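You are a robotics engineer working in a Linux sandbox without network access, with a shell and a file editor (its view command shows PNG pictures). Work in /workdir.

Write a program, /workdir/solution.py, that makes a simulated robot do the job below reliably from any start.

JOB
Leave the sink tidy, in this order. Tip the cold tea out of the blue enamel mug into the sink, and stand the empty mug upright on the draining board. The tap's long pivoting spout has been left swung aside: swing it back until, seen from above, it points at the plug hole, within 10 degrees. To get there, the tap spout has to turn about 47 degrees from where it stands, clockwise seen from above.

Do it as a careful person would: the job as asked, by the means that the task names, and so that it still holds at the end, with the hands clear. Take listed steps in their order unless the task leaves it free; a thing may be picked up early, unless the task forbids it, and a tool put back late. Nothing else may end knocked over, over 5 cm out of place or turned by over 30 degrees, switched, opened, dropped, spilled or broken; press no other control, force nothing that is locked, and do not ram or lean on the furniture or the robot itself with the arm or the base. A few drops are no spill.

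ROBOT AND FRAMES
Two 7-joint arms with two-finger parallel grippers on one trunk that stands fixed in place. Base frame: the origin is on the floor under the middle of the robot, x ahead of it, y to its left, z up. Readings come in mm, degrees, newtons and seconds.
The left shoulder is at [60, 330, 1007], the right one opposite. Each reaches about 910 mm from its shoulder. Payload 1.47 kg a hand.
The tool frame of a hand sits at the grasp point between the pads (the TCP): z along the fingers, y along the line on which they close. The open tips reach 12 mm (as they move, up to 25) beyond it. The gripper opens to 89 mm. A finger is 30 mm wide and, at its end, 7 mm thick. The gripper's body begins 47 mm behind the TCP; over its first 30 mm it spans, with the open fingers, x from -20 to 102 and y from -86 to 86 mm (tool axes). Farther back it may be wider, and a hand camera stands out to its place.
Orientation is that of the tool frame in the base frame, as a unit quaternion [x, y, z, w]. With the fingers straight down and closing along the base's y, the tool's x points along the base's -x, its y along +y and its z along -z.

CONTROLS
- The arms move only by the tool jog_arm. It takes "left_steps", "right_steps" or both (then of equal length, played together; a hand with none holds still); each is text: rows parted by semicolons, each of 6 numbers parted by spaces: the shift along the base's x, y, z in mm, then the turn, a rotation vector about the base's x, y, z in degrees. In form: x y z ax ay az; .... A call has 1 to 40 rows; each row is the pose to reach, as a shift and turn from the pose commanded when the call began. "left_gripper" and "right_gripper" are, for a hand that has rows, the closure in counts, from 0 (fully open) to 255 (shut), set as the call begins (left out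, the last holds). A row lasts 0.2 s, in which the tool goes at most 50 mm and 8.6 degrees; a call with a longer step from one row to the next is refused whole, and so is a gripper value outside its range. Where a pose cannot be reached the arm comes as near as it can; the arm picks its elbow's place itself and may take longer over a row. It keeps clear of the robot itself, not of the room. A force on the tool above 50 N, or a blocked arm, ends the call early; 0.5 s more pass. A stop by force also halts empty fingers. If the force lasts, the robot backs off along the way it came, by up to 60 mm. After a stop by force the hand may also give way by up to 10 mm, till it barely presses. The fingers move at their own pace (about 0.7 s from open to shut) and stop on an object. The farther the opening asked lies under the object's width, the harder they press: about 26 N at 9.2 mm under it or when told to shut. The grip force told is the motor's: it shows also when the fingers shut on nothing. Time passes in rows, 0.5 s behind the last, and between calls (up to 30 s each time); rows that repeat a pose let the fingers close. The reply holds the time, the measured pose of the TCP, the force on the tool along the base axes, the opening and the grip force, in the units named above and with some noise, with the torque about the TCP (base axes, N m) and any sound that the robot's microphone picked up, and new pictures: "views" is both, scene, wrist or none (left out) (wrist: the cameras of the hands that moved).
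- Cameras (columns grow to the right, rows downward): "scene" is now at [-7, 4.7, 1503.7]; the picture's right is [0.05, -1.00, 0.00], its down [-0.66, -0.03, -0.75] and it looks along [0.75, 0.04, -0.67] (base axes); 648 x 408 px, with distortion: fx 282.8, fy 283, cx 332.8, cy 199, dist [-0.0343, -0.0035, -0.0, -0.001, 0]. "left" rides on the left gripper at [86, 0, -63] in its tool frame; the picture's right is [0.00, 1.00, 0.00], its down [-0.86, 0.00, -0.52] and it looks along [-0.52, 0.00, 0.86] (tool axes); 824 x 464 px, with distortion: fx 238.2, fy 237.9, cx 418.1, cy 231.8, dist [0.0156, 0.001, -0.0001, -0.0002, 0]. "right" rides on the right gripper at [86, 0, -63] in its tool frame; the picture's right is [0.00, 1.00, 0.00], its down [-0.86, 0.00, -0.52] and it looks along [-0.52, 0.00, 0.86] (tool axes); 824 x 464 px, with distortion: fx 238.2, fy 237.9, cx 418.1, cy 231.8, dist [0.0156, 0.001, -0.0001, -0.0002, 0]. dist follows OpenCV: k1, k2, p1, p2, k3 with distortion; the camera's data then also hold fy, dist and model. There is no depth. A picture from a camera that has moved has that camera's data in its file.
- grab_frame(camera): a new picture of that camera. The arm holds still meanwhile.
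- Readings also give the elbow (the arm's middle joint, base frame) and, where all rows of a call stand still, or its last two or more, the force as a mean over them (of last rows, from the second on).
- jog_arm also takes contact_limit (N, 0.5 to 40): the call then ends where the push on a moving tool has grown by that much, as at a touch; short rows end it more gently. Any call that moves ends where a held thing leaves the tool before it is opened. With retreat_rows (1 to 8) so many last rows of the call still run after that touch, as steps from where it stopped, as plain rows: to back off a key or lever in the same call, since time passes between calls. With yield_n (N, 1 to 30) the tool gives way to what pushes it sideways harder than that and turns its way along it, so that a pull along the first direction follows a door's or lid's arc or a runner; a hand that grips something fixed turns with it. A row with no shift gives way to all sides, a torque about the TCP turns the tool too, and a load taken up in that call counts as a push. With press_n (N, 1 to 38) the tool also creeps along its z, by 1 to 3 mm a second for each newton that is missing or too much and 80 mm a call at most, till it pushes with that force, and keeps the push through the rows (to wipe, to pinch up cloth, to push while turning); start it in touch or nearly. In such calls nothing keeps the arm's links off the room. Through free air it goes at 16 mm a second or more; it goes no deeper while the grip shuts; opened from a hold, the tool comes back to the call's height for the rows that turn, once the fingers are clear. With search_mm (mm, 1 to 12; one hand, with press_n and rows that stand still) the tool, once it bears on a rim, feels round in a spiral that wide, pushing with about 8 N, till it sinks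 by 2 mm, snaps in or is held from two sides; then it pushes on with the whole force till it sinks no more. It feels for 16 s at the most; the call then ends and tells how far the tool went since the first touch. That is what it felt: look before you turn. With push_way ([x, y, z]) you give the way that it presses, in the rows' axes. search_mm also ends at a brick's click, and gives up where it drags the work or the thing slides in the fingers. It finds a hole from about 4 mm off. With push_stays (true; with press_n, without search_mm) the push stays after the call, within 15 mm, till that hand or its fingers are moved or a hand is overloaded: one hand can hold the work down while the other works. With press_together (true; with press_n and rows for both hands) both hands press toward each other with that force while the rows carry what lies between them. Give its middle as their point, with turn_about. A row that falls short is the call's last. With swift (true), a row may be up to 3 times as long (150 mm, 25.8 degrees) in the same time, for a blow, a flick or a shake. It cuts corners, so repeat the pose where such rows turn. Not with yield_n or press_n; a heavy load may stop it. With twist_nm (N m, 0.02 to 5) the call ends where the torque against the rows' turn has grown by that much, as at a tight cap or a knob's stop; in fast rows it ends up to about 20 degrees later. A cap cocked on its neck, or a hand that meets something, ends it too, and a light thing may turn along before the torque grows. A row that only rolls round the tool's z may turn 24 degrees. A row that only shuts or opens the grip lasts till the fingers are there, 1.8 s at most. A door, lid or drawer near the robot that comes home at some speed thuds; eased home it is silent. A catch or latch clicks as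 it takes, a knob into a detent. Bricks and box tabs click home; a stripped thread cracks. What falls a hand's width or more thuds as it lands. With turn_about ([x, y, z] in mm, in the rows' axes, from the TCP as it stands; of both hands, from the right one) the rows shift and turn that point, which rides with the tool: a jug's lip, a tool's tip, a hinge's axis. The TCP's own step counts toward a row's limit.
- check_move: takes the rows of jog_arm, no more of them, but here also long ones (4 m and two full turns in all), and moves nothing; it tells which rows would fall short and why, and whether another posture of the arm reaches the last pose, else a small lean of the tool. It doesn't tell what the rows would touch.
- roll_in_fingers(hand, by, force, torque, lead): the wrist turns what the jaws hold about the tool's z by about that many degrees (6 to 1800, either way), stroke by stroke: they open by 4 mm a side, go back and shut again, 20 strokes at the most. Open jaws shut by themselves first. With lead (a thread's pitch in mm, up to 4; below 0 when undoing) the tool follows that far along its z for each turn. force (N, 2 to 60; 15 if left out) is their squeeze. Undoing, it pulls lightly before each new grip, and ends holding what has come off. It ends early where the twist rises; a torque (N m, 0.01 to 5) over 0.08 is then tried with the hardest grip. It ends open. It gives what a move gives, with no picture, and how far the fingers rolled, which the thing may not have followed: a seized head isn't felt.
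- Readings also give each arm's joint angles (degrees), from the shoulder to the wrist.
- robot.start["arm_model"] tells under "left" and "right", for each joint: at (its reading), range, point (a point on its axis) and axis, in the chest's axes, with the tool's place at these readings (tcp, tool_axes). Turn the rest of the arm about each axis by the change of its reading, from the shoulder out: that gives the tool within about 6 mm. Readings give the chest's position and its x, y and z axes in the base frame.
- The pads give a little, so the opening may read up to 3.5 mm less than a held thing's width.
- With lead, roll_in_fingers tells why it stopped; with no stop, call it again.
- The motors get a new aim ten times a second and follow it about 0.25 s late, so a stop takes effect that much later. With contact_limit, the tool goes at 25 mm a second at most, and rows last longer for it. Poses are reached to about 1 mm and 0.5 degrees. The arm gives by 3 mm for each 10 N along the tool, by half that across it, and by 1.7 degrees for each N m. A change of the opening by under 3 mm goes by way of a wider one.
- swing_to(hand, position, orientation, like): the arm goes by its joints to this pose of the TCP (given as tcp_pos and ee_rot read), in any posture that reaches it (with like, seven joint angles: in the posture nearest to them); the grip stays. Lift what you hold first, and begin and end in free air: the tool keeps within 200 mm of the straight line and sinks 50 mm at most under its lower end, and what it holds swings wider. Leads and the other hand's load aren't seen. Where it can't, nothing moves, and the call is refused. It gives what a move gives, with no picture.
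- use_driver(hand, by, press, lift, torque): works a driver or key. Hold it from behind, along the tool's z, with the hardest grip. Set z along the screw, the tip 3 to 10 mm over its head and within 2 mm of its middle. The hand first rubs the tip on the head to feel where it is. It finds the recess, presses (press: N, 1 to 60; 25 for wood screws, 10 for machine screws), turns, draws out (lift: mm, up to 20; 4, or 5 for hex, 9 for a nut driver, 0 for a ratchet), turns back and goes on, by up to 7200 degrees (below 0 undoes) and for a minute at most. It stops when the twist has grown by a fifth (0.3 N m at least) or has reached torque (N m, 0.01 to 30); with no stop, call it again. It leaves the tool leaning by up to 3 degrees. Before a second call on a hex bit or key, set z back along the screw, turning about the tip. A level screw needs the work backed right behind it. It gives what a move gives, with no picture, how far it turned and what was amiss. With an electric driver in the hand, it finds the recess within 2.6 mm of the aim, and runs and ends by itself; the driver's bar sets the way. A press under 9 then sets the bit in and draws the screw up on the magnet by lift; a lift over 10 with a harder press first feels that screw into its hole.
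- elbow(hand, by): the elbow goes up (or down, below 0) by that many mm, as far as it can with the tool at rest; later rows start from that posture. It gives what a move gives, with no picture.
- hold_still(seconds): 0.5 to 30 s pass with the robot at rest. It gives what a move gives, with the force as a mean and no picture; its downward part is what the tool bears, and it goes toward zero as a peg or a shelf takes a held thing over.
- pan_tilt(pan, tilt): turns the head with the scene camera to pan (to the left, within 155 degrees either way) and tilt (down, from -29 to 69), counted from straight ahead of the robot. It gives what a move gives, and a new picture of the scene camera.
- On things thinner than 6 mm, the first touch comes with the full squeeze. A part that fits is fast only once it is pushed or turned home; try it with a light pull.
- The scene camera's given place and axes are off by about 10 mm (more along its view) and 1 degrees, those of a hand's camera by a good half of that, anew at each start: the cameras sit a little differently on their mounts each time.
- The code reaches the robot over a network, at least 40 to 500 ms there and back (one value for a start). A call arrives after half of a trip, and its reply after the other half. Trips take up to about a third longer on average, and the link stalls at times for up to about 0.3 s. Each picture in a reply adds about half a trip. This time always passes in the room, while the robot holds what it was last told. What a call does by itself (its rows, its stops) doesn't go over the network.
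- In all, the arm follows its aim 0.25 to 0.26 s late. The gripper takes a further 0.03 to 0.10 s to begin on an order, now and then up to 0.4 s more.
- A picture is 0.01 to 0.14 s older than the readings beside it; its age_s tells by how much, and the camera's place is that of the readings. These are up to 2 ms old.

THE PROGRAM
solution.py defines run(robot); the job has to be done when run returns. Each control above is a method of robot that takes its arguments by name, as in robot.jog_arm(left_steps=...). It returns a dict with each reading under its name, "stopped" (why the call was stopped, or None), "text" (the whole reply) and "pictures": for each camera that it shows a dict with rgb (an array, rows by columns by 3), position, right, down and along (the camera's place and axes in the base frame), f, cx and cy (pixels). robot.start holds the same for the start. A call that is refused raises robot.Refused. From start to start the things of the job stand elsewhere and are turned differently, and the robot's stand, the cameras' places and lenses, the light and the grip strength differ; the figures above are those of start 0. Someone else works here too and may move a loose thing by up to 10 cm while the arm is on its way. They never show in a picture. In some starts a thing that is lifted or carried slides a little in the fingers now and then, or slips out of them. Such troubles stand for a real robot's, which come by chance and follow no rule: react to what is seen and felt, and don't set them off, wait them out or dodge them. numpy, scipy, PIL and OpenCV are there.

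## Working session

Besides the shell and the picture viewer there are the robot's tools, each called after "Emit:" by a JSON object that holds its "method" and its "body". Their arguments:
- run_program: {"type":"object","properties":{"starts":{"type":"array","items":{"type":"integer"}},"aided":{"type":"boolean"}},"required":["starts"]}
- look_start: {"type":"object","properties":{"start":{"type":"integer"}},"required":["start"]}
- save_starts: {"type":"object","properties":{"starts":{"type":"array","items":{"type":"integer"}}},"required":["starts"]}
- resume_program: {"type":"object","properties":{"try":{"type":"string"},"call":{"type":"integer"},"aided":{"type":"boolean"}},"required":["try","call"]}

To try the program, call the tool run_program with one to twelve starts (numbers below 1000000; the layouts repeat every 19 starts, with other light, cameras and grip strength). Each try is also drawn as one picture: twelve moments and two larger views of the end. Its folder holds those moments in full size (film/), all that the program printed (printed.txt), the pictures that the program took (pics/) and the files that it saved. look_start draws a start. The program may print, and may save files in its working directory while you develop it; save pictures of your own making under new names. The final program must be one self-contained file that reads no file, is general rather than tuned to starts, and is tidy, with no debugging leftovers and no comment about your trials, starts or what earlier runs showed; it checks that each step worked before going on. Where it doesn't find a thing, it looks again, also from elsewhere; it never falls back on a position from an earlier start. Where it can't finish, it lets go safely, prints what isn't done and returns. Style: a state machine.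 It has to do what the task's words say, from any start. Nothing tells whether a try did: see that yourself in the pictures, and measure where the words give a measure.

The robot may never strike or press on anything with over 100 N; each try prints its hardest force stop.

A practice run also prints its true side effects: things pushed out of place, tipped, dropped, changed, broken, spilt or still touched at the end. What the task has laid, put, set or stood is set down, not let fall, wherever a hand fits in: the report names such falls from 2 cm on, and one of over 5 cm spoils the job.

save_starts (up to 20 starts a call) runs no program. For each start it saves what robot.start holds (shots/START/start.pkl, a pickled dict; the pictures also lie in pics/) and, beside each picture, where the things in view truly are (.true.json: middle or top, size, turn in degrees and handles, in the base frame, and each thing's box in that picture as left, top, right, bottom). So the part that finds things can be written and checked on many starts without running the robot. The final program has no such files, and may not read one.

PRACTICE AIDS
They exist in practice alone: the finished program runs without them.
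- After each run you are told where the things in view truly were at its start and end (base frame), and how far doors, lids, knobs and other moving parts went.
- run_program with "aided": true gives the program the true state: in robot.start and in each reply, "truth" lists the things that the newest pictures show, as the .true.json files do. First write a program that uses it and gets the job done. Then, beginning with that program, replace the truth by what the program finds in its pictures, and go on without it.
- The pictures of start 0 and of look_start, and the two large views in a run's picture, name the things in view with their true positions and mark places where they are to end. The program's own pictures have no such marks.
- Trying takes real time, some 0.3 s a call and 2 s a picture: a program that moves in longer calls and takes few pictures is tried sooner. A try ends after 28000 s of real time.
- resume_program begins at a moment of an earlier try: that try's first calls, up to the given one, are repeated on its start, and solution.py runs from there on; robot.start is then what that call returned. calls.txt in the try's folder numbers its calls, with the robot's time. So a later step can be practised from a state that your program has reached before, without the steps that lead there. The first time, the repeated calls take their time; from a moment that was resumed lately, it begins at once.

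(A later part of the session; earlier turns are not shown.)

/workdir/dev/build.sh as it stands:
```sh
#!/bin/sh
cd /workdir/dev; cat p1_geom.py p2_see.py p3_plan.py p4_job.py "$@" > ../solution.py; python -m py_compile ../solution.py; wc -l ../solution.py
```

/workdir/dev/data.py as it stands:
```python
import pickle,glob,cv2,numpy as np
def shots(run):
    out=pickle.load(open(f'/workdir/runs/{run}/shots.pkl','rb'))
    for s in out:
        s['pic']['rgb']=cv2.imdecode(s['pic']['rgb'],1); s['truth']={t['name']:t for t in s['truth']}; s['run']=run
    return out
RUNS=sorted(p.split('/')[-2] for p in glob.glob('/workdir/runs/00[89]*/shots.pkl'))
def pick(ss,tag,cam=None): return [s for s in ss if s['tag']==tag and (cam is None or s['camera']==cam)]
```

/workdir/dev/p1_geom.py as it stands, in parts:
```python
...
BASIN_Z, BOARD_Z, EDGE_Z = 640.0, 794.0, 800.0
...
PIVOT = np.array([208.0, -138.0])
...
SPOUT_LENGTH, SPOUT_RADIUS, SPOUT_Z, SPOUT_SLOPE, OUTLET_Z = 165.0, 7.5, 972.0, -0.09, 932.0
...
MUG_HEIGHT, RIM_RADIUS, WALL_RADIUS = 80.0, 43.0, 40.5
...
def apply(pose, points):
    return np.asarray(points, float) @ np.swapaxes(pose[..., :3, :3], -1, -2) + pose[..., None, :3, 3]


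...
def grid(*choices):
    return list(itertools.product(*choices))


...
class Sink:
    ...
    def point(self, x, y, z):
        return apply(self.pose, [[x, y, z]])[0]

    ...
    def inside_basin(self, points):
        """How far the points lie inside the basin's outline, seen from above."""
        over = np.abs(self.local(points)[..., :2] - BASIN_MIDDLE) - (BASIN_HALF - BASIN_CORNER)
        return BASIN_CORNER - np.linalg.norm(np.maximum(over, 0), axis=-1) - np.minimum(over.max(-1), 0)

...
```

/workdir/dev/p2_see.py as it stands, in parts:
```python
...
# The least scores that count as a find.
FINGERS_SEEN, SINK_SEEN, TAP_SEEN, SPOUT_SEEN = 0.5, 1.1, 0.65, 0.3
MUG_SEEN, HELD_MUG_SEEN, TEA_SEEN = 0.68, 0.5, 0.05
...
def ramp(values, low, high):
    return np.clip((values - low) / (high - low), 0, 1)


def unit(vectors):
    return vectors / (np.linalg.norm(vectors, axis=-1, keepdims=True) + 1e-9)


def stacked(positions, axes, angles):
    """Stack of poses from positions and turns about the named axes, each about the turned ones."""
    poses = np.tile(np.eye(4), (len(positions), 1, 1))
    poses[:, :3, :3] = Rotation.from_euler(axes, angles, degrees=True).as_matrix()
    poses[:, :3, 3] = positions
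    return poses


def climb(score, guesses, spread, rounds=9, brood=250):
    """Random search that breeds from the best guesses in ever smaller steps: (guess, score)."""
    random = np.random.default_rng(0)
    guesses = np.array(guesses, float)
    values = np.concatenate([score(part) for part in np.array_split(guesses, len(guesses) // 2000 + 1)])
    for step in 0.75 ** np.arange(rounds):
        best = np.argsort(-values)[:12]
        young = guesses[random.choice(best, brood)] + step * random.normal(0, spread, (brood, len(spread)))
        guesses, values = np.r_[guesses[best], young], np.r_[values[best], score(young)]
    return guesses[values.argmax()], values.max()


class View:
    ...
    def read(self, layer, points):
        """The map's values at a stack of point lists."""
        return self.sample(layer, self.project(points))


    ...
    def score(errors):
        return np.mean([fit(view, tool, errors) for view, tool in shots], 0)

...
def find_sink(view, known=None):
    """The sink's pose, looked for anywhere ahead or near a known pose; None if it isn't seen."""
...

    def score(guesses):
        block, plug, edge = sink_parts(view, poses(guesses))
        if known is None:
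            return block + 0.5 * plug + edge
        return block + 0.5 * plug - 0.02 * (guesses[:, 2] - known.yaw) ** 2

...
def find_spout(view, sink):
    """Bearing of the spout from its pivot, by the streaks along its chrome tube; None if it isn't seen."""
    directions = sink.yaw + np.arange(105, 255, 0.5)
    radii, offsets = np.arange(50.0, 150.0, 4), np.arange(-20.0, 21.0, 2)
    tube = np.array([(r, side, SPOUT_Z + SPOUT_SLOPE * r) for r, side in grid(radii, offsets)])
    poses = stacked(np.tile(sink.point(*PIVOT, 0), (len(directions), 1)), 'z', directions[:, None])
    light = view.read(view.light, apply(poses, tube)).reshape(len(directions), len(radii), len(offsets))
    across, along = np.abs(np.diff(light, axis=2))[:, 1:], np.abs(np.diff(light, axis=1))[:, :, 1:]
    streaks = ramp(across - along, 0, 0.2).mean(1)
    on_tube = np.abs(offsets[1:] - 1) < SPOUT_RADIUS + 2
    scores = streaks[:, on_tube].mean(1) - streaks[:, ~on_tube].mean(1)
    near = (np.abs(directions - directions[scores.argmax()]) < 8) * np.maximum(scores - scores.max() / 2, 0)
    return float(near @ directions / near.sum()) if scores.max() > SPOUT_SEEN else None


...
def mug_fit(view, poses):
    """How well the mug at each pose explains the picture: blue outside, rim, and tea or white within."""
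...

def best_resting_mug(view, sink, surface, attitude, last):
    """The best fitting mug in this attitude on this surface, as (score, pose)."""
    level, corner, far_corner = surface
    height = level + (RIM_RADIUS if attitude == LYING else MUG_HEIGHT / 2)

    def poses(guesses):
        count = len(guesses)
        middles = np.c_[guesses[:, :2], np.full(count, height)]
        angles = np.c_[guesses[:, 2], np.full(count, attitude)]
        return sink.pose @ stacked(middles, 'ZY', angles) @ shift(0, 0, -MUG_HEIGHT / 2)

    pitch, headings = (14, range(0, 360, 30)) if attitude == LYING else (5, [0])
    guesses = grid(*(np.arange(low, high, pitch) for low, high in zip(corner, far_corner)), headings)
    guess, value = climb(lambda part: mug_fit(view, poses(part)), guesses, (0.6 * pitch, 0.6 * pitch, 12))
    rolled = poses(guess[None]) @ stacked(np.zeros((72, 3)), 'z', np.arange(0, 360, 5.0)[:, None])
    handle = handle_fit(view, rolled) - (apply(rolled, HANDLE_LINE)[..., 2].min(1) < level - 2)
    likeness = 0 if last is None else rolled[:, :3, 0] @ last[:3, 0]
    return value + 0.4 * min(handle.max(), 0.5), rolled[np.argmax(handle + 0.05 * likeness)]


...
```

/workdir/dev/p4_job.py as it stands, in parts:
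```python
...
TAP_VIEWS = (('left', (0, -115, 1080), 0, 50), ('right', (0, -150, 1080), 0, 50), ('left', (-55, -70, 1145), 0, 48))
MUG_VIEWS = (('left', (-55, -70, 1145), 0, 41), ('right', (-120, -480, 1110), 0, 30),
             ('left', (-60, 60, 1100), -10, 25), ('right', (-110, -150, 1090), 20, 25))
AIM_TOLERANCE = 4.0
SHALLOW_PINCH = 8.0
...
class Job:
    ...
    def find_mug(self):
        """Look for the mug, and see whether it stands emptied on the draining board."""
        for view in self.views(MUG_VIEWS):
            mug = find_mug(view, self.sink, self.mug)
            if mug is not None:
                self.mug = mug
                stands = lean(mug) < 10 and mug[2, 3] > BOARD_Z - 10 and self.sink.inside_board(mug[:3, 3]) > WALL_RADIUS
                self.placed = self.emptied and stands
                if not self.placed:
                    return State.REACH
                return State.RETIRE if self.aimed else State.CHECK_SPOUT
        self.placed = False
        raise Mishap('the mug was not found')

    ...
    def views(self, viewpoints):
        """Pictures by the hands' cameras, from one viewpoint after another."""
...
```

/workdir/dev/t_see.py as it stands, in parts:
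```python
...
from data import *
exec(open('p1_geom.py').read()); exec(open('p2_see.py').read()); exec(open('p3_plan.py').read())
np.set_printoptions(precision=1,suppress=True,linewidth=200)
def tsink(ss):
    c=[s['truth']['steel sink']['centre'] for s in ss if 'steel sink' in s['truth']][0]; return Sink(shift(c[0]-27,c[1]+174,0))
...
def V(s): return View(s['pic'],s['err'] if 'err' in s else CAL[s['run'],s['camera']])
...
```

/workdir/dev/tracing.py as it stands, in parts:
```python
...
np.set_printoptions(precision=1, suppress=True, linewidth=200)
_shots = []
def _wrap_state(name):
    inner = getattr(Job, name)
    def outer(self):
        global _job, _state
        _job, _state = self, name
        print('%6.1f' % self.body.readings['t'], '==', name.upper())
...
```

```bash
cd /workdir/dev; export OMP_NUM_THREADS=1; python - <<'E'
s=open('p2_see.py').read()
s=s.replace('''def best_resting_mug(''','''def mimics_plug(view, sink, poses):
    """Whether each pose puts the rim where, seen from afar, the plug hole's ring would pass for it."""
    sight = sink.point(0, 0, BASIN_Z) - view.position
    mouths = poses[:, :3, 3] + MUG_HEIGHT * poses[:, :3, 2] - view.position
    return (np.linalg.norm(np.cross(mouths, unit(sight)), axis=1) < 25) & (np.linalg.norm(sight) > 400)


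def best_resting_mug(''')
s=s.replace('''    pitch, headings = (14,''','''    def score(guesses):
        return mug_fit(view, poses(guesses)) - 0.25 * mimics_plug(view, sink, poses(guesses))

    pitch, headings = (14,''').replace("climb(lambda part: mug_fit(view, poses(part)), guesses,","climb(score, guesses,")
s=s.replace("value + 0.4 * min(handle.max(), 0.5),","value + 0.2 * ramp(handle.max(), 0.05, 0.25),")
open('p2_see.py','w').write(s)
s=open('p4_job.py').read()
a=s.index("MUG_VIEWS ="); b=s.index("AIM_TOLERANCE =")
s=s[:a]+'''BASIN_VIEWS = (('left', (-80, 110, 1100), -10, 30), ('right', (-90, -200, 1100), 20, 30), ('left', (-10, -40, 1090), 0, 15))
BOARD_VIEWS = (('left', (-70, -90, 1130), -15, 35), ('right', (-140, -430, 1110), 0, 30))
'''+s[b:]
s=s.replace("""        for view in self.views(MUG_VIEWS):
""","""        was_on_board = self.mug is not None and self.sink.inside_basin(self.mug[:3, 3]) < 0
        for view in self.views(BOARD_VIEWS + BASIN_VIEWS if was_on_board else BASIN_VIEWS + BOARD_VIEWS):
""")
open('p4_job.py','w').write(s)
s=open('tracing.py').read()
s=s.replace("_shots = []\n","_shots = []\n_print = print; _log = open('trace.txt', 'w')\ndef print(*a):\n    _print(*a, file=_log, flush=True)\n    if len(a) == 1: _print(*a)\n")
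open('tracing.py','w').write(s)
E
cat > t_sp.py <<'E'
import t_see
from t_see import *
runs=sorted(p.split('/')[-2] for p in glob.glob('/workdir/runs/01[01]*/shots.pkl'))
def scores(view,sink,mode):
    directions = sink.yaw + np.arange(105, 255, 0.5)
    radii, offsets = np.arange(50.0, 160.0, 4), np.arange(-20.0, 21.0, 2)
    tube = np.array([(r, side, SPOUT_Z + SPOUT_SLOPE * r) for r, side in grid(radii, offsets)])
    poses = stacked(np.tile(sink.point(*PIVOT, 0), (len(directions), 1)), 'z', directions[:, None])
    light = view.read(view.light, apply(poses, tube)).reshape(len(directions), len(radii), len(offsets))
    across, along = np.abs(np.diff(light, axis=2))[:, 1:], np.abs(np.diff(light, axis=1))[:, :, 1:]
    st = ramp(across - (1 if mode==0 else .5)*along, 0, 0.2).mean(1)
    on = np.abs(offsets[1:] - 1) < SPOUT_RADIUS + 2
    left,right=st[:,offsets[1:]-1>SPOUT_RADIUS+2].mean(1),st[:,offsets[1:]-1<-SPOUT_RADIUS-2].mean(1)
    return directions, st[:,on].mean(1)-((left+right)/2)
for mode in (0,1):
  out=[]
  for r in runs+RUNS:
    ss=shots(r); S=tsink(ss)
    for k,sh in enumerate(ss):
        if not (sh['tag'] in('check_spout','spoutview','spoutview2') or (sh['tag']=='survey' and k>=4 and r in runs)): continue
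        v=V(sh); s=find_sink(v,S)
        if s is None: print('nosink',r,k); continue
        d,sc=scores(v,s,mode); tb=152.9+sh['truth']['tap spout']['now']; near=np.abs(d-tb)<12
        w=(np.abs(d-d[sc.argmax()])<8)*np.maximum(sc-sc.max()/2,0)
        out.append((sc[near].max()*100,sc[~near].max()*100,w@d/w.sum()-tb,tb))
  out=np.array(out); print(len(out),np.percentile(out,[0,5,50,95,100],0)); print(out[np.argsort(out[:,0])[:6]])
E
python t_sp.py
```

```text
64 [[ 25.1   5.7  -2.3 145.5]
 [ 28.    6.3  -1.6 146.7]
 [ 45.6  11.3  -0.7 192.9]
 [ 63.4  15.9   0.5 192.9]
 [ 67.2  16.7   1.4 192.9]]
[[ 25.1   6.8   0.5 192.9]
 [ 26.5  12.4   0.2 192.9]
 [ 26.6   6.3   0.3 192.9]
 [ 27.9  11.9   1.4 192.9]
 [ 29.1   8.   -0.2 192.9]
 [ 29.4  13.6  -0.6 192.9]]
64 [[ 31.4   7.1  -2.3 145.5]
 [ 33.2   9.4  -1.6 146.7]
 [ 50.8  15.7  -0.6 192.9]
 [ 66.1  23.1   0.8 192.9]
 [ 71.5  23.4   1.3 192.9]]
[[ 31.4  10.1   0.3 192.9]
 [ 32.    9.3   0.7 192.9]
 [ 32.2  15.5   0.1 192.9]
 [ 33.2  16.2   1.3 192.9]
 [ 33.4  18.7  -0.3 192.9]
 [ 35.1  11.6  -0.3 192.9]]
```

```bash
cd /workdir/dev; sed -i 's/SPOUT_SEEN = 0.5, 1.1, 0.65, 0.3/SPOUT_SEEN = 0.5, 1.1, 0.75, 0.2/' p2_see.py; sed -i 's/np.arange(50.0, 150.0, 4)/np.arange(50.0, 160.0, 4)/' p2_see.py; grep -h "find_sink" ../runs/011*/printed.txt | awk '{print $(NF-2)}' | sort | tr '\n' ' '; ./build.sh tracing.py
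```

```text
[1.01] [1.03] [1.05] [1.07] [1.08] [1.11] [1.12] [1.13] [1.13] [1.16] [1.16] [1.18] [1.18] [1.19] [1.1] [1.1] [1.23] [1.23] [1.2] [1.47] [1.4] [1.52] [1.61] [1.67] [1.69] 1085 ../solution.py
```

Emit:
{"method": "run_program", "body": {"starts": [100,101,102,103,104,105,106,107,108,109]}}

```text
start 100: the program ran to its end; ended at 134 s after 57 calls; force stops 0; side effects: none; picture: runs/012_start100/film.png
truly, at the start (base frame, mm): enamel mug middle [597.0, -73.0, 680.0], turned -59.0 degrees; steel sink middle [647.0, -25.0, 762.0], turned -90.0 degrees; draining board top [575.0, -355.0, 794.0], turned -90.0 degrees; tap spout middle [745.0, -8.0, 961.0], turned to 40.0 degrees (shut 0.0, open 40.0)
truly, at the end (base frame, mm): enamel mug middle [581.0, -374.0, 834.0], turned -85.0 degrees; steel sink middle [647.0, -25.0, 762.0], turned -90.0 degrees; draining board top [575.0, -355.0, 794.0], turned -90.0 degrees; tap spout middle [757.0, 58.0, 961.0], turned to -6.4 degrees (shut 0.0, open 40.0)
truly, parts that move: tap spout turns from 0 (shut) to 40 (open) degrees: 40 at the start, -6.4 to 40 on the way, -6.4 at the end; tap lever turns from 0 (shut) to 80 (open) degrees: -0 at the start, -0 to -0 on the way, -0 at the end; sink drawer slides from 0 (shut) to 330 (open) mm: 0 at the start, 0 to 0 on the way, 0 at the end; centre sink door turns from 0 (shut) to 100 (open) degrees: 0 at the start, 0 to 0 on the way, 0 at the end; hand gel pump slides from 0 (shut) to 12 (open) mm: -0 at the start, -0 to -0 on the way, -0 at the end; foam soap pump slides from 0 (shut) to 14 (open) mm: -0 at the start, -0 to -0 on the way, -0 at the end
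The sink is tidy.

start 101: the program ran to its end; ended at 143 s after 57 calls; force stops 0; side effects: none; picture: runs/012_start101/film.png
truly, at the start (base frame, mm): enamel mug middle [657.0, -30.0, 680.0], turned -32.0 degrees; steel sink middle [647.0, -25.0, 762.0], turned -90.0 degrees; draining board top [575.0, -355.0, 794.0], turned -90.0 degrees; tap spout middle [745.0, -8.0, 961.0], turned to 40.0 degrees (shut 0.0, open 40.0)
truly, at the end (base frame, mm): enamel mug middle [580.0, -367.0, 834.0], turned -70.0 degrees; steel sink middle [647.0, -25.0, 762.0], turned -90.0 degrees; draining board top [575.0, -355.0, 794.0], turned -90.0 degrees; tap spout middle [757.0, 57.0, 961.0], turned to -5.6 degrees (shut 0.0, open 40.0)
truly, parts that move: tap spout turns from 0 (shut) to 40 (open) degrees: 40 at the start, -5.6 to 40 on the way, -5.6 at the end; tap lever turns from 0 (shut) to 80 (open) degrees: -0 at the start, -0 to -0 on the way, -0 at the end; sink drawer slides from 0 (shut) to 330 (open) mm: 0 at the start, 0 to 0 on the way, 0 at the end; centre sink door turns from 0 (shut) to 100 (open) degrees: 0 at the start, 0 to 0 on the way, 0 at the end; hand gel pump slides from 0 (shut) to 12 (open) mm: -0 at the start, -0 to -0 on the way, -0 at the end; foam soap pump slides from 0 (shut) to 14 (open) mm: -0 at the start, -0 to -0 on the way, -0 at the end
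The sink is tidy.

start 102: the program ran to its end; ended at 193 s after 79 calls; force stops 0; side effects: none; picture: runs/012_start102/film.png
truly, at the start (base frame, mm): enamel mug middle [760.0, 299.0, 680.0], turned 69.0 degrees; steel sink middle [697.0, 25.0, 762.0], turned -90.0 degrees; draining board top [625.0, -305.0, 794.0], turned -90.0 degrees; tap spout middle [795.0, 42.0, 961.0], turned to 40.0 degrees (shut 0.0, open 40.0)
truly, at the end (base frame, mm): enamel mug middle [574.0, -236.0, 834.0], turned -6.0 degrees; steel sink middle [697.0, 25.0, 762.0], turned -90.0 degrees; draining board top [625.0, -305.0, 794.0], turned -90.0 degrees; tap spout middle [806.0, 107.0, 961.0], turned to -5.3 degrees (shut 0.0, open 40.0)
truly, parts that move: tap spout turns from 0 (shut) to 40 (open) degrees: 40 at the start, -5.3 to 41.2 on the way, -5.3 at the end; tap lever turns from 0 (shut) to 80 (open) degrees: -0 at the start, -0 to -0 on the way, -0 at the end; stickered sink door turns from 0 (shut) to 88 (open) degrees: 0 at the start, 0 to 0 on the way, 0 at the end; sink drawer slides from 0 (shut) to 330 (open) mm: 0 at the start, 0 to 0 on the way, 0 at the end; hand gel pump slides from 0 (shut) to 12 (open) mm: -0 at the start, -0 to -0 on the way, -0 at the end; foam soap pump slides from 0 (shut) to 14 (open) mm: -0 at the start, -0 to -0 on the way, -0 at the end
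The mug needs a new grip.
The sink is tidy.

start 103: the program ran to its end; ended at 133 s after 56 calls; force stops 0; side effects: none; picture: runs/012_start103/film.png
truly, at the start (base frame, mm): enamel mug middle [717.0, 37.0, 680.0], turned -85.0 degrees; steel sink middle [697.0, -25.0, 762.0], turned -90.0 degrees; draining board top [625.0, -355.0, 794.0], turned -90.0 degrees; tap spout middle [795.0, -8.0, 961.0], turned to 40.0 degrees (shut 0.0, open 40.0)
truly, at the end (base frame, mm): enamel mug middle [625.0, -370.0, 834.0], turned -100.0 degrees; steel sink middle [697.0, -25.0, 762.0], turned -90.0 degrees; draining board top [625.0, -355.0, 794.0], turned -90.0 degrees; tap spout middle [808.0, 59.0, 961.0], turned to -7.0 degrees (shut 0.0, open 40.0)
truly, parts that move: tap spout turns from 0 (shut) to 40 (open) degrees: 40 at the start, -7 to 40 on the way, -7 at the end; tap lever turns from 0 (shut) to 80 (open) degrees: -0 at the start, -0 to -0 on the way, -0 at the end; sink drawer slides from 0 (shut) to 330 (open) mm: 0 at the start, 0 to 0 on the way, 0 at the end; hand gel pump slides from 0 (shut) to 12 (open) mm: -0 at the start, -0 to -0 on the way, -0 at the end; foam soap pump slides from 0 (shut) to 14 (open) mm: -0 at the start, -0 to -0 on the way, -0 at the end
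The sink is tidy.

start 104: the program ran to its end; ended at 161 s after 59 calls; force stops 0; side effects: none; picture: runs/012_start104/film.png
truly, at the start (base frame, mm): enamel mug middle [629.0, 51.0, 680.0], turned 14.0 degrees; steel sink middle [647.0, 25.0, 762.0], turned -90.0 degrees; draining board top [575.0, -305.0, 794.0], turned -90.0 degrees; tap spout middle [745.0, 42.0, 961.0], turned to 40.0 degrees (shut 0.0, open 40.0)
truly, at the end (base frame, mm): enamel mug middle [557.0, -248.0, 834.0], turned -19.0 degrees; steel sink middle [647.0, 25.0, 762.0], turned -90.0 degrees; draining board top [575.0, -305.0, 794.0], turned -90.0 degrees; tap spout middle [754.0, 104.0, 961.0], turned to -2.9 degrees (shut 0.0, open 40.0)
truly, parts that move: tap spout turns from 0 (shut) to 40 (open) degrees: 40 at the start, -2.9 to 40 on the way, -2.9 at the end; tap lever turns from 0 (shut) to 80 (open) degrees: -0 at the start, -0 to -0 on the way, -0 at the end; sink drawer slides from 0 (shut) to 330 (open) mm: 0 at the start, 0 to 0 on the way, 0 at the end; centre sink door turns from 0 (shut) to 100 (open) degrees: 0 at the start, 0 to 0 on the way, 0 at the end; hand gel pump slides from 0 (shut) to 12 (open) mm: -0 at the start, -0 to -0 on the way, -0 at the end; foam soap pump slides from 0 (shut) to 14 (open) mm: -0 at the start, -0 to -0 on the way, -0 at the end
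The sink is tidy.

start 105: the program ran to its end; ended at 132 s after 57 calls; force stops 0; side effects: none; picture: runs/012_start105/film.png
truly, at the start (base frame, mm): enamel mug middle [539.0, 13.0, 680.0], turned -165.0 degrees; steel sink middle [697.0, 25.0, 762.0], turned -90.0 degrees; draining board top [625.0, -305.0, 794.0], turned -90.0 degrees; tap spout middle [795.0, 42.0, 961.0], turned to 40.0 degrees (shut 0.0, open 40.0)
truly, at the end (base frame, mm): enamel mug middle [574.0, -243.0, 834.0], turned -136.0 degrees; steel sink middle [697.0, 25.0, 762.0], turned -90.0 degrees; draining board top [625.0, -305.0, 794.0], turned -90.0 degrees; tap spout middle [807.0, 107.0, 961.0], turned to -5.7 degrees (shut 0.0, open 40.0)
truly, parts that move: tap spout turns from 0 (shut) to 40 (open) degrees: 40 at the start, -5.7 to 40.3 on the way, -5.7 at the end; tap lever turns from 0 (shut) to 80 (open) degrees: -0 at the start, -0 to -0 on the way, -0 at the end; sink drawer slides from 0 (shut) to 330 (open) mm: 0 at the start, 0 to 0 on the way, 0 at the end; centre sink door turns from 0 (shut) to 100 (open) degrees: 0 at the start, 0 to 0 on the way, 0 at the end; hand gel pump slides from 0 (shut) to 12 (open) mm: -0 at the start, -0 to -0 on the way, -0 at the end; foam soap pump slides from 0 (shut) to 14 (open) mm: -0 at the start, -0 to -0 on the way, -0 at the end
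The sink is tidy.

start 106: the program ran to its end; ended at 160 s after 59 calls; force stops 0; side effects: none; picture: runs/012_start106/film.png
truly, at the start (base frame, mm): enamel mug middle [763.0, 194.0, 680.0], turned 72.0 degrees; steel sink middle [647.0, 75.0, 762.0], turned -90.0 degrees; draining board top [575.0, -255.0, 794.0], turned -90.0 degrees; tap spout middle [745.0, 92.0, 961.0], turned to 40.0 degrees (shut 0.0, open 40.0)
truly, at the end (base frame, mm): enamel mug middle [579.0, -213.0, 834.0], turned 62.0 degrees; steel sink middle [647.0, 75.0, 762.0], turned -90.0 degrees; draining board top [575.0, -255.0, 794.0], turned -90.0 degrees; tap spout middle [755.0, 154.0, 961.0], turned to -3.0 degrees (shut 0.0, open 40.0)
truly, parts that move: tap spout turns from 0 (shut) to 40 (open) degrees: 40 at the start, -3 to 40 on the way, -3 at the end; tap lever turns from 0 (shut) to 80 (open) degrees: -0 at the start, -0 to -0 on the way, -0 at the end; sink drawer slides from 0 (shut) to 330 (open) mm: 0 at the start, 0 to 0 on the way, 0 at the end; hand gel pump slides from 0 (shut) to 12 (open) mm: -0 at the start, -0 to -0 on the way, -0 at the end; foam soap pump slides from 0 (shut) to 14 (open) mm: -0 at the start, -0 to -0 on the way, -0 at the end
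The sink is tidy.

start 107: the program ran to its end; ended at 132 s after 59 calls; force stops 0; side effects: none; picture: runs/012_start107/film.png
truly, at the start (base frame, mm): enamel mug middle [519.0, 118.0, 680.0], turned 164.0 degrees; steel sink middle [647.0, 75.0, 762.0], turned -90.0 degrees; draining board top [575.0, -255.0, 794.0], turned -90.0 degrees; tap spout middle [745.0, 92.0, 961.0], turned to 40.0 degrees (shut 0.0, open 40.0)
truly, at the end (base frame, mm): enamel mug middle [573.0, -241.0, 834.0], turned 101.0 degrees; steel sink middle [647.0, 75.0, 762.0], turned -90.0 degrees; draining board top [575.0, -255.0, 794.0], turned -90.0 degrees; tap spout middle [757.0, 157.0, 961.0], turned to -5.9 degrees (shut 0.0, open 40.0)
truly, parts that move: tap spout turns from 0 (shut) to 40 (open) degrees: 40 at the start, -5.9 to 40 on the way, -5.9 at the end; tap lever turns from 0 (shut) to 80 (open) degrees: -0 at the start, -0 to -0 on the way, -0 at the end; sink drawer slides from 0 (shut) to 330 (open) mm: 0 at the start, 0 to 0 on the way, 0 at the end; centre sink door turns from 0 (shut) to 100 (open) degrees: 0 at the start, 0 to 0 on the way, 0 at the end; hand gel pump slides from 0 (shut) to 12 (open) mm: -0 at the start, -0 to -0 on the way, -0 at the end; foam soap pump slides from 0 (shut) to 14 (open) mm: -0 at the start, -0 to -0 on the way, -0 at the end
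The sink is tidy.

start 108: the program ran to its end; ended at 136 s after 59 calls; force stops 0; side effects: none; picture: runs/012_start108/film.png
truly, at the start (base frame, mm): enamel mug middle [672.0, 5.0, 680.0], turned -21.0 degrees; steel sink middle [697.0, 75.0, 762.0], turned -90.0 degrees; draining board top [625.0, -255.0, 794.0], turned -90.0 degrees; tap spout middle [795.0, 92.0, 961.0], turned to 40.0 degrees (shut 0.0, open 40.0)
truly, at the end (base frame, mm): enamel mug middle [638.0, -251.0, 834.0], turned -7.0 degrees; steel sink middle [697.0, 75.0, 762.0], turned -90.0 degrees; tap spout middle [807.0, 157.0, 961.0], turned to -5.8 degrees (shut 0.0, open 40.0)
truly, parts that move: tap spout turns from 0 (shut) to 40 (open) degrees: 40 at the start, -5.8 to 40.2 on the way, -5.8 at the end; tap lever turns from 0 (shut) to 80 (open) degrees: -0 at the start, -0 to -0 on the way, -0 at the end; sink drawer slides from 0 (shut) to 330 (open) mm: 0 at the start, 0 to 0 on the way, 0 at the end; centre sink door turns from 0 (shut) to 100 (open) degrees: 0 at the start, 0 to 0 on the way, 0 at the end; hand gel pump slides from 0 (shut) to 12 (open) mm: -0 at the start, -0 to -0 on the way, -0 at the end; foam soap pump slides from 0 (shut) to 14 (open) mm: -0 at the start, -0 to -0 on the way, -0 at the end
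The sink is tidy.

start 109: the program ran to its end; ended at 123 s after 56 calls; force stops 0; side effects: none; picture: runs/012_start109/film.png
truly, at the start (base frame, mm): enamel mug middle [781.0, 109.0, 680.0], turned -169.0 degrees; steel sink middle [697.0, 25.0, 762.0], turned -90.0 degrees; draining board top [625.0, -305.0, 794.0], turned -90.0 degrees; tap spout middle [795.0, 42.0, 961.0], turned to 40.0 degrees (shut 0.0, open 40.0)
truly, at the end (base frame, mm): enamel mug middle [575.0, -273.0, 834.0], turned 151.0 degrees; steel sink middle [697.0, 25.0, 762.0], turned -90.0 degrees; draining board top [625.0, -305.0, 794.0], turned -90.0 degrees; tap spout middle [807.0, 108.0, 961.0], turned to -6.0 degrees (shut 0.0, open 40.0)
truly, parts that move: tap spout turns from 0 (shut) to 40 (open) degrees: 40 at the start, -6 to 40 on the way, -6 at the end; tap lever turns from 0 (shut) to 80 (open) degrees: -0 at the start, -0 to -0 on the way, -0 at the end; sink drawer slides from 0 (shut) to 330 (open) mm: 0 at the start, 0 to 0 on the way, 0 at the end; hand gel pump slides from 0 (shut) to 12 (open) mm: -0 at the start, -0 to -0 on the way, -0 at the end; foam soap pump slides from 0 (shut) to 14 (open) mm: -0 at the start, -0 to -0 on the way, -0 at the end
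The sink is tidy.
```

View /workdir/runs/012_start102/film.png

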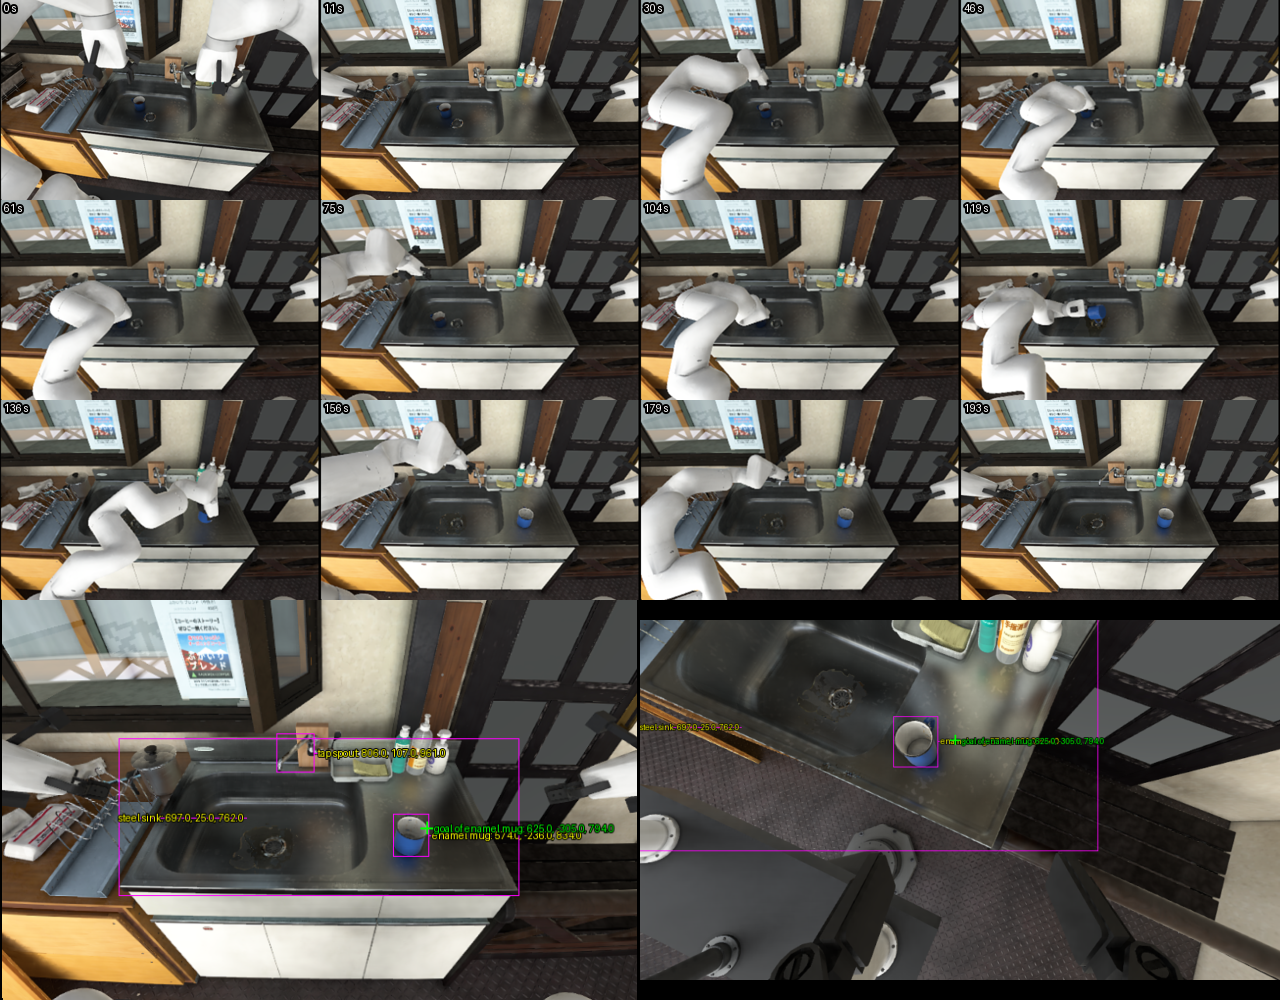

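```bash
cd /workdir/runs; sed -n 2,60p 012_start102/trace.txt | cut -c1-150; for s in 100 101 103 104 105 106 107 108 109; do echo $s $(grep -o "depth [-0-9]*" 012_start$s/trace.txt | cut -c7- | tr '\n' ' ') '|' $(grep "find_mug" 012_start$s/trace.txt | grep -o "\[[-0-9., ]*\] cpu" | python3 -c "
import sys
print([sorted(eval(l[:-4]))[:1:-1] for l in sys.stdin])") $(grep -c None 012_start$s/trace.txt); done
```

```text
       find_mount_error #1 [-3.1 -3.7  4.4] [0.69] cpu 0.4
       find_mount_error #3 [-1.8  2.6  3.8] [0.81] cpu 0.4
       find_sink #3 [667.8 196.6] -0.3 [1.74] cpu 0.2
       find_sink #4 [669.6 198.3] 0.5 [1.2] cpu 0.1
       find_spout #4 194.0 off 47.1  cpu 0.0
  15.9 == FIND_MUG
       find_mug #5 [766.1 301.4 680. ] local [ 90.8  87.6 640. ] handle 66 lean 0 axis 0 [0.88, 0.25, 0.12, 0.21] cpu 1.8
  19.3 == REACH
       plan_grasp #5 left margin 32 slant 20 facing -9  cpu 3.0
       find_mug #6 [762.4 301.3 680. ] local [ 88.1  87.1 640. ] handle 70 lean 0 axis 0 [1.06, 0.17, -0.13, 0.09] cpu 1.7
       find_mug #7 [761.1 299.3 680. ] local [ 87.3  85.  640. ] handle 72 lean 0 axis 0 [1.17, 0.34, -0.22, 0.01] cpu 1.7
       find_mug #8 [761.1 298.7 680. ] local [ 87.   84.5 640. ] handle 71 lean 0 axis 0 [1.04, 0.54, -0.22, 0.0] cpu 1.8
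  42.2 == PICK_UP
       touch False [750.  248.1 698.6] left [ 0.1 -0.   1.4] [0.8, 0.5, -1.0]
       find_held_mug #9 [763.4 298.4 680.1] lean 1 depth 21 slant 21 moved 3 w 47.3 [0.82] cpu 0.3
  51.0 == CHECK_HOLD
       find_held_mug #10 [766.1 295.5 686.8] lean 4 depth 4 slant 21 moved 25 w 9.1 [0.84] cpu 0.3
The mug needs a new grip.
  51.0 == STAND_IN_BASIN
       find_held_mug #11 [673.1 321.8 714.5] lean 1 depth 5 slant 21 moved 4 w 9.1 [0.88] cpu 0.3
       touch True [663.2 272.3 715.8] left [  0.8  -0.1 -26. ] [0.3, 0.1, -1.5]
  65.4 == FIND_MUG
       find_mug #12 [676.1 326.6 680. ] local [  2.5 113.  640. ] handle 72 lean 0 axis 0 [0.9, 0.11, 0.13, 0.21] cpu 1.6
  75.4 == REACH
       plan_grasp #12 left margin 36 slant 20 facing -3  cpu 2.8
       find_mug #13 [673.9 325.9 680. ] local [  0.1 112.5 640. ] handle 71 lean 0 axis 0 [1.04, 0.12, -0.11, 0.09] cpu 1.5
       find_mug #14 [673.1 324.2 680. ] local [ -0.5 110.8 640. ] handle 71 lean 0 axis 0 [1.15, 0.34, -0.22, 0.0] cpu 1.6
       find_mug #15 [674.1 323.  680. ] local [ -0.2 109.8 640. ] handle 69 lean 0 axis 0 [1.05, 0.49, -0.23, 0.0] cpu 1.7
  99.2 == PICK_UP
       touch False [666.3 273.1 699.3] left [-0.1 -1.   0.7] [0.5, 0.4, -0.5]
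       find_held_mug #16 [674.4 323.1 680.7] lean 0 depth 21 slant 20 moved 4 w 47.3 [0.78] cpu 0.2
 107.2 == CHECK_HOLD
       find_held_mug #17 [675.6 320.6 705.6] lean 4 depth 20 slant 24 moved 6 w 9.6 [0.86] cpu 0.3
 107.2 == POUR
       find_held_mug #18 [590.  153.1 750.8] lean 6 depth 20 slant 18 moved 9 w 8.8 [0.82] cpu 0.3
 128.0 == CHECK_HOLD
       find_held_mug #19 [590.9 156.2 749.9] lean 10 depth 21 slant 14 moved 6 w 8.2 [0.81] cpu 0.3
       shows_tea #19 False 0.00  cpu 0.0
 128.0 == STAND_ON_BOARD
       find_held_mug #20 [ 575.3 -238.2  875.9] lean 2 depth 20 slant 15 moved 4 w 8.2 [0.77] cpu 0.3
       touch True [ 523.  -241.5  853.3] left [  0.2  -1.  -24.6] [0.7, -0.7, 0.7]
 145.9 == FIND_MUG
       find_mug #21 [ 578.7 -233.8  834. ] local [-110.7 -428.6  794. ] handle -9 lean 0 axis 0 [0.41, 0.2, 1.16, 0.39] cpu 1.6
 156.1 == CHECK_SPOUT
       find_sink #22 [669.5 196. ] 0.9 [1.22] cpu 0.1
       find_spout #22 194.0 off 46.7  cpu 0.0
 160.0 == SWING_SPOUT
       plan_swing #22 left margin 35  cpu 0.2
       touch False [759.7  29.9 964.2] left [-1.5  1.   2.5] [-0.1, -0.9, -0.2]
       touch False [774.4 127.4 967. ] left [-0.1  1.3 -0.2] [-0.3, 0.6, -0.5]
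 184.2 == CHECK_SPOUT
       find_sink #23 [669.9 196.5] 0.8 [1.2] cpu 0.1
       find_spout #23 147.3 off 0.0  cpu 0.0
 186.3 == FIND_MUG
       find_mug #24 [ 579.  -232.9  834. ] local [-112.6 -425.7  794. ] handle -8 lean 0 axis 0 [0.36, 0.18, 1.1, 0.44] cpu 1.6
 188.7 == RETIRE
The sink is tidy.
100 22 19 20 20 21 | [[0.92, 0.52], [1.13, 0.23], [1.16, 0.32], [1.05, 0.35], [1.2, 0.48], [1.21, 0.49]] 0
101 20 15 14 14 15 | [[0.82, 0.47], [1.04, 0.42], [1.2, 0.33], [1.07, 0.53], [1.12, 0.44], [1.1, 0.42]] 0
103 20 20 21 21 22 | [[0.81, 0.46], [0.98, 0.27], [1.18, 0.34], [1.12, 0.5], [1.2, 0.46], [1.19, 0.46]] 0
104 20 20 20 20 21 | [[0.85, 0.47], [1.13, 0.12], [1.21, 0.35], [1.07, 0.48], [1.13, 0.43], [1.13, 0.48]] 0
105 20 22 19 20 21 | [[0.94, 0.48], [1.21, 0.25], [1.21, 0.38], [1.05, 0.49], [1.17, 0.48], [1.16, 0.37]] 0
106 14 12 14 19 16 | [[0.87, 0.42], [1.05, 0.23], [1.19, 0.33], [1.05, 0.4], [1.13, 0.43], [1.14, 0.44]] 0
107 19 20 19 21 20 | [[0.79, 0.42], [1.14, 0.22], [1.22, 0.36], [1.05, 0.47], [1.1, 0.5], [1.13, 0.51]] 0
108 19 18 15 15 13 | [[1.0, 0.48], [1.02, 0.3], [1.21, 0.42], [1.1, 0.33], [1.28, 0.44], [1.27, 0.55]] 0
109 18 14 12 12 10 | [[0.78, 0.33], [1.02, 0.38], [1.16, 0.36], [1.08, 0.43], [1.1, 0.46], [1.1, 0.47]] 0
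```

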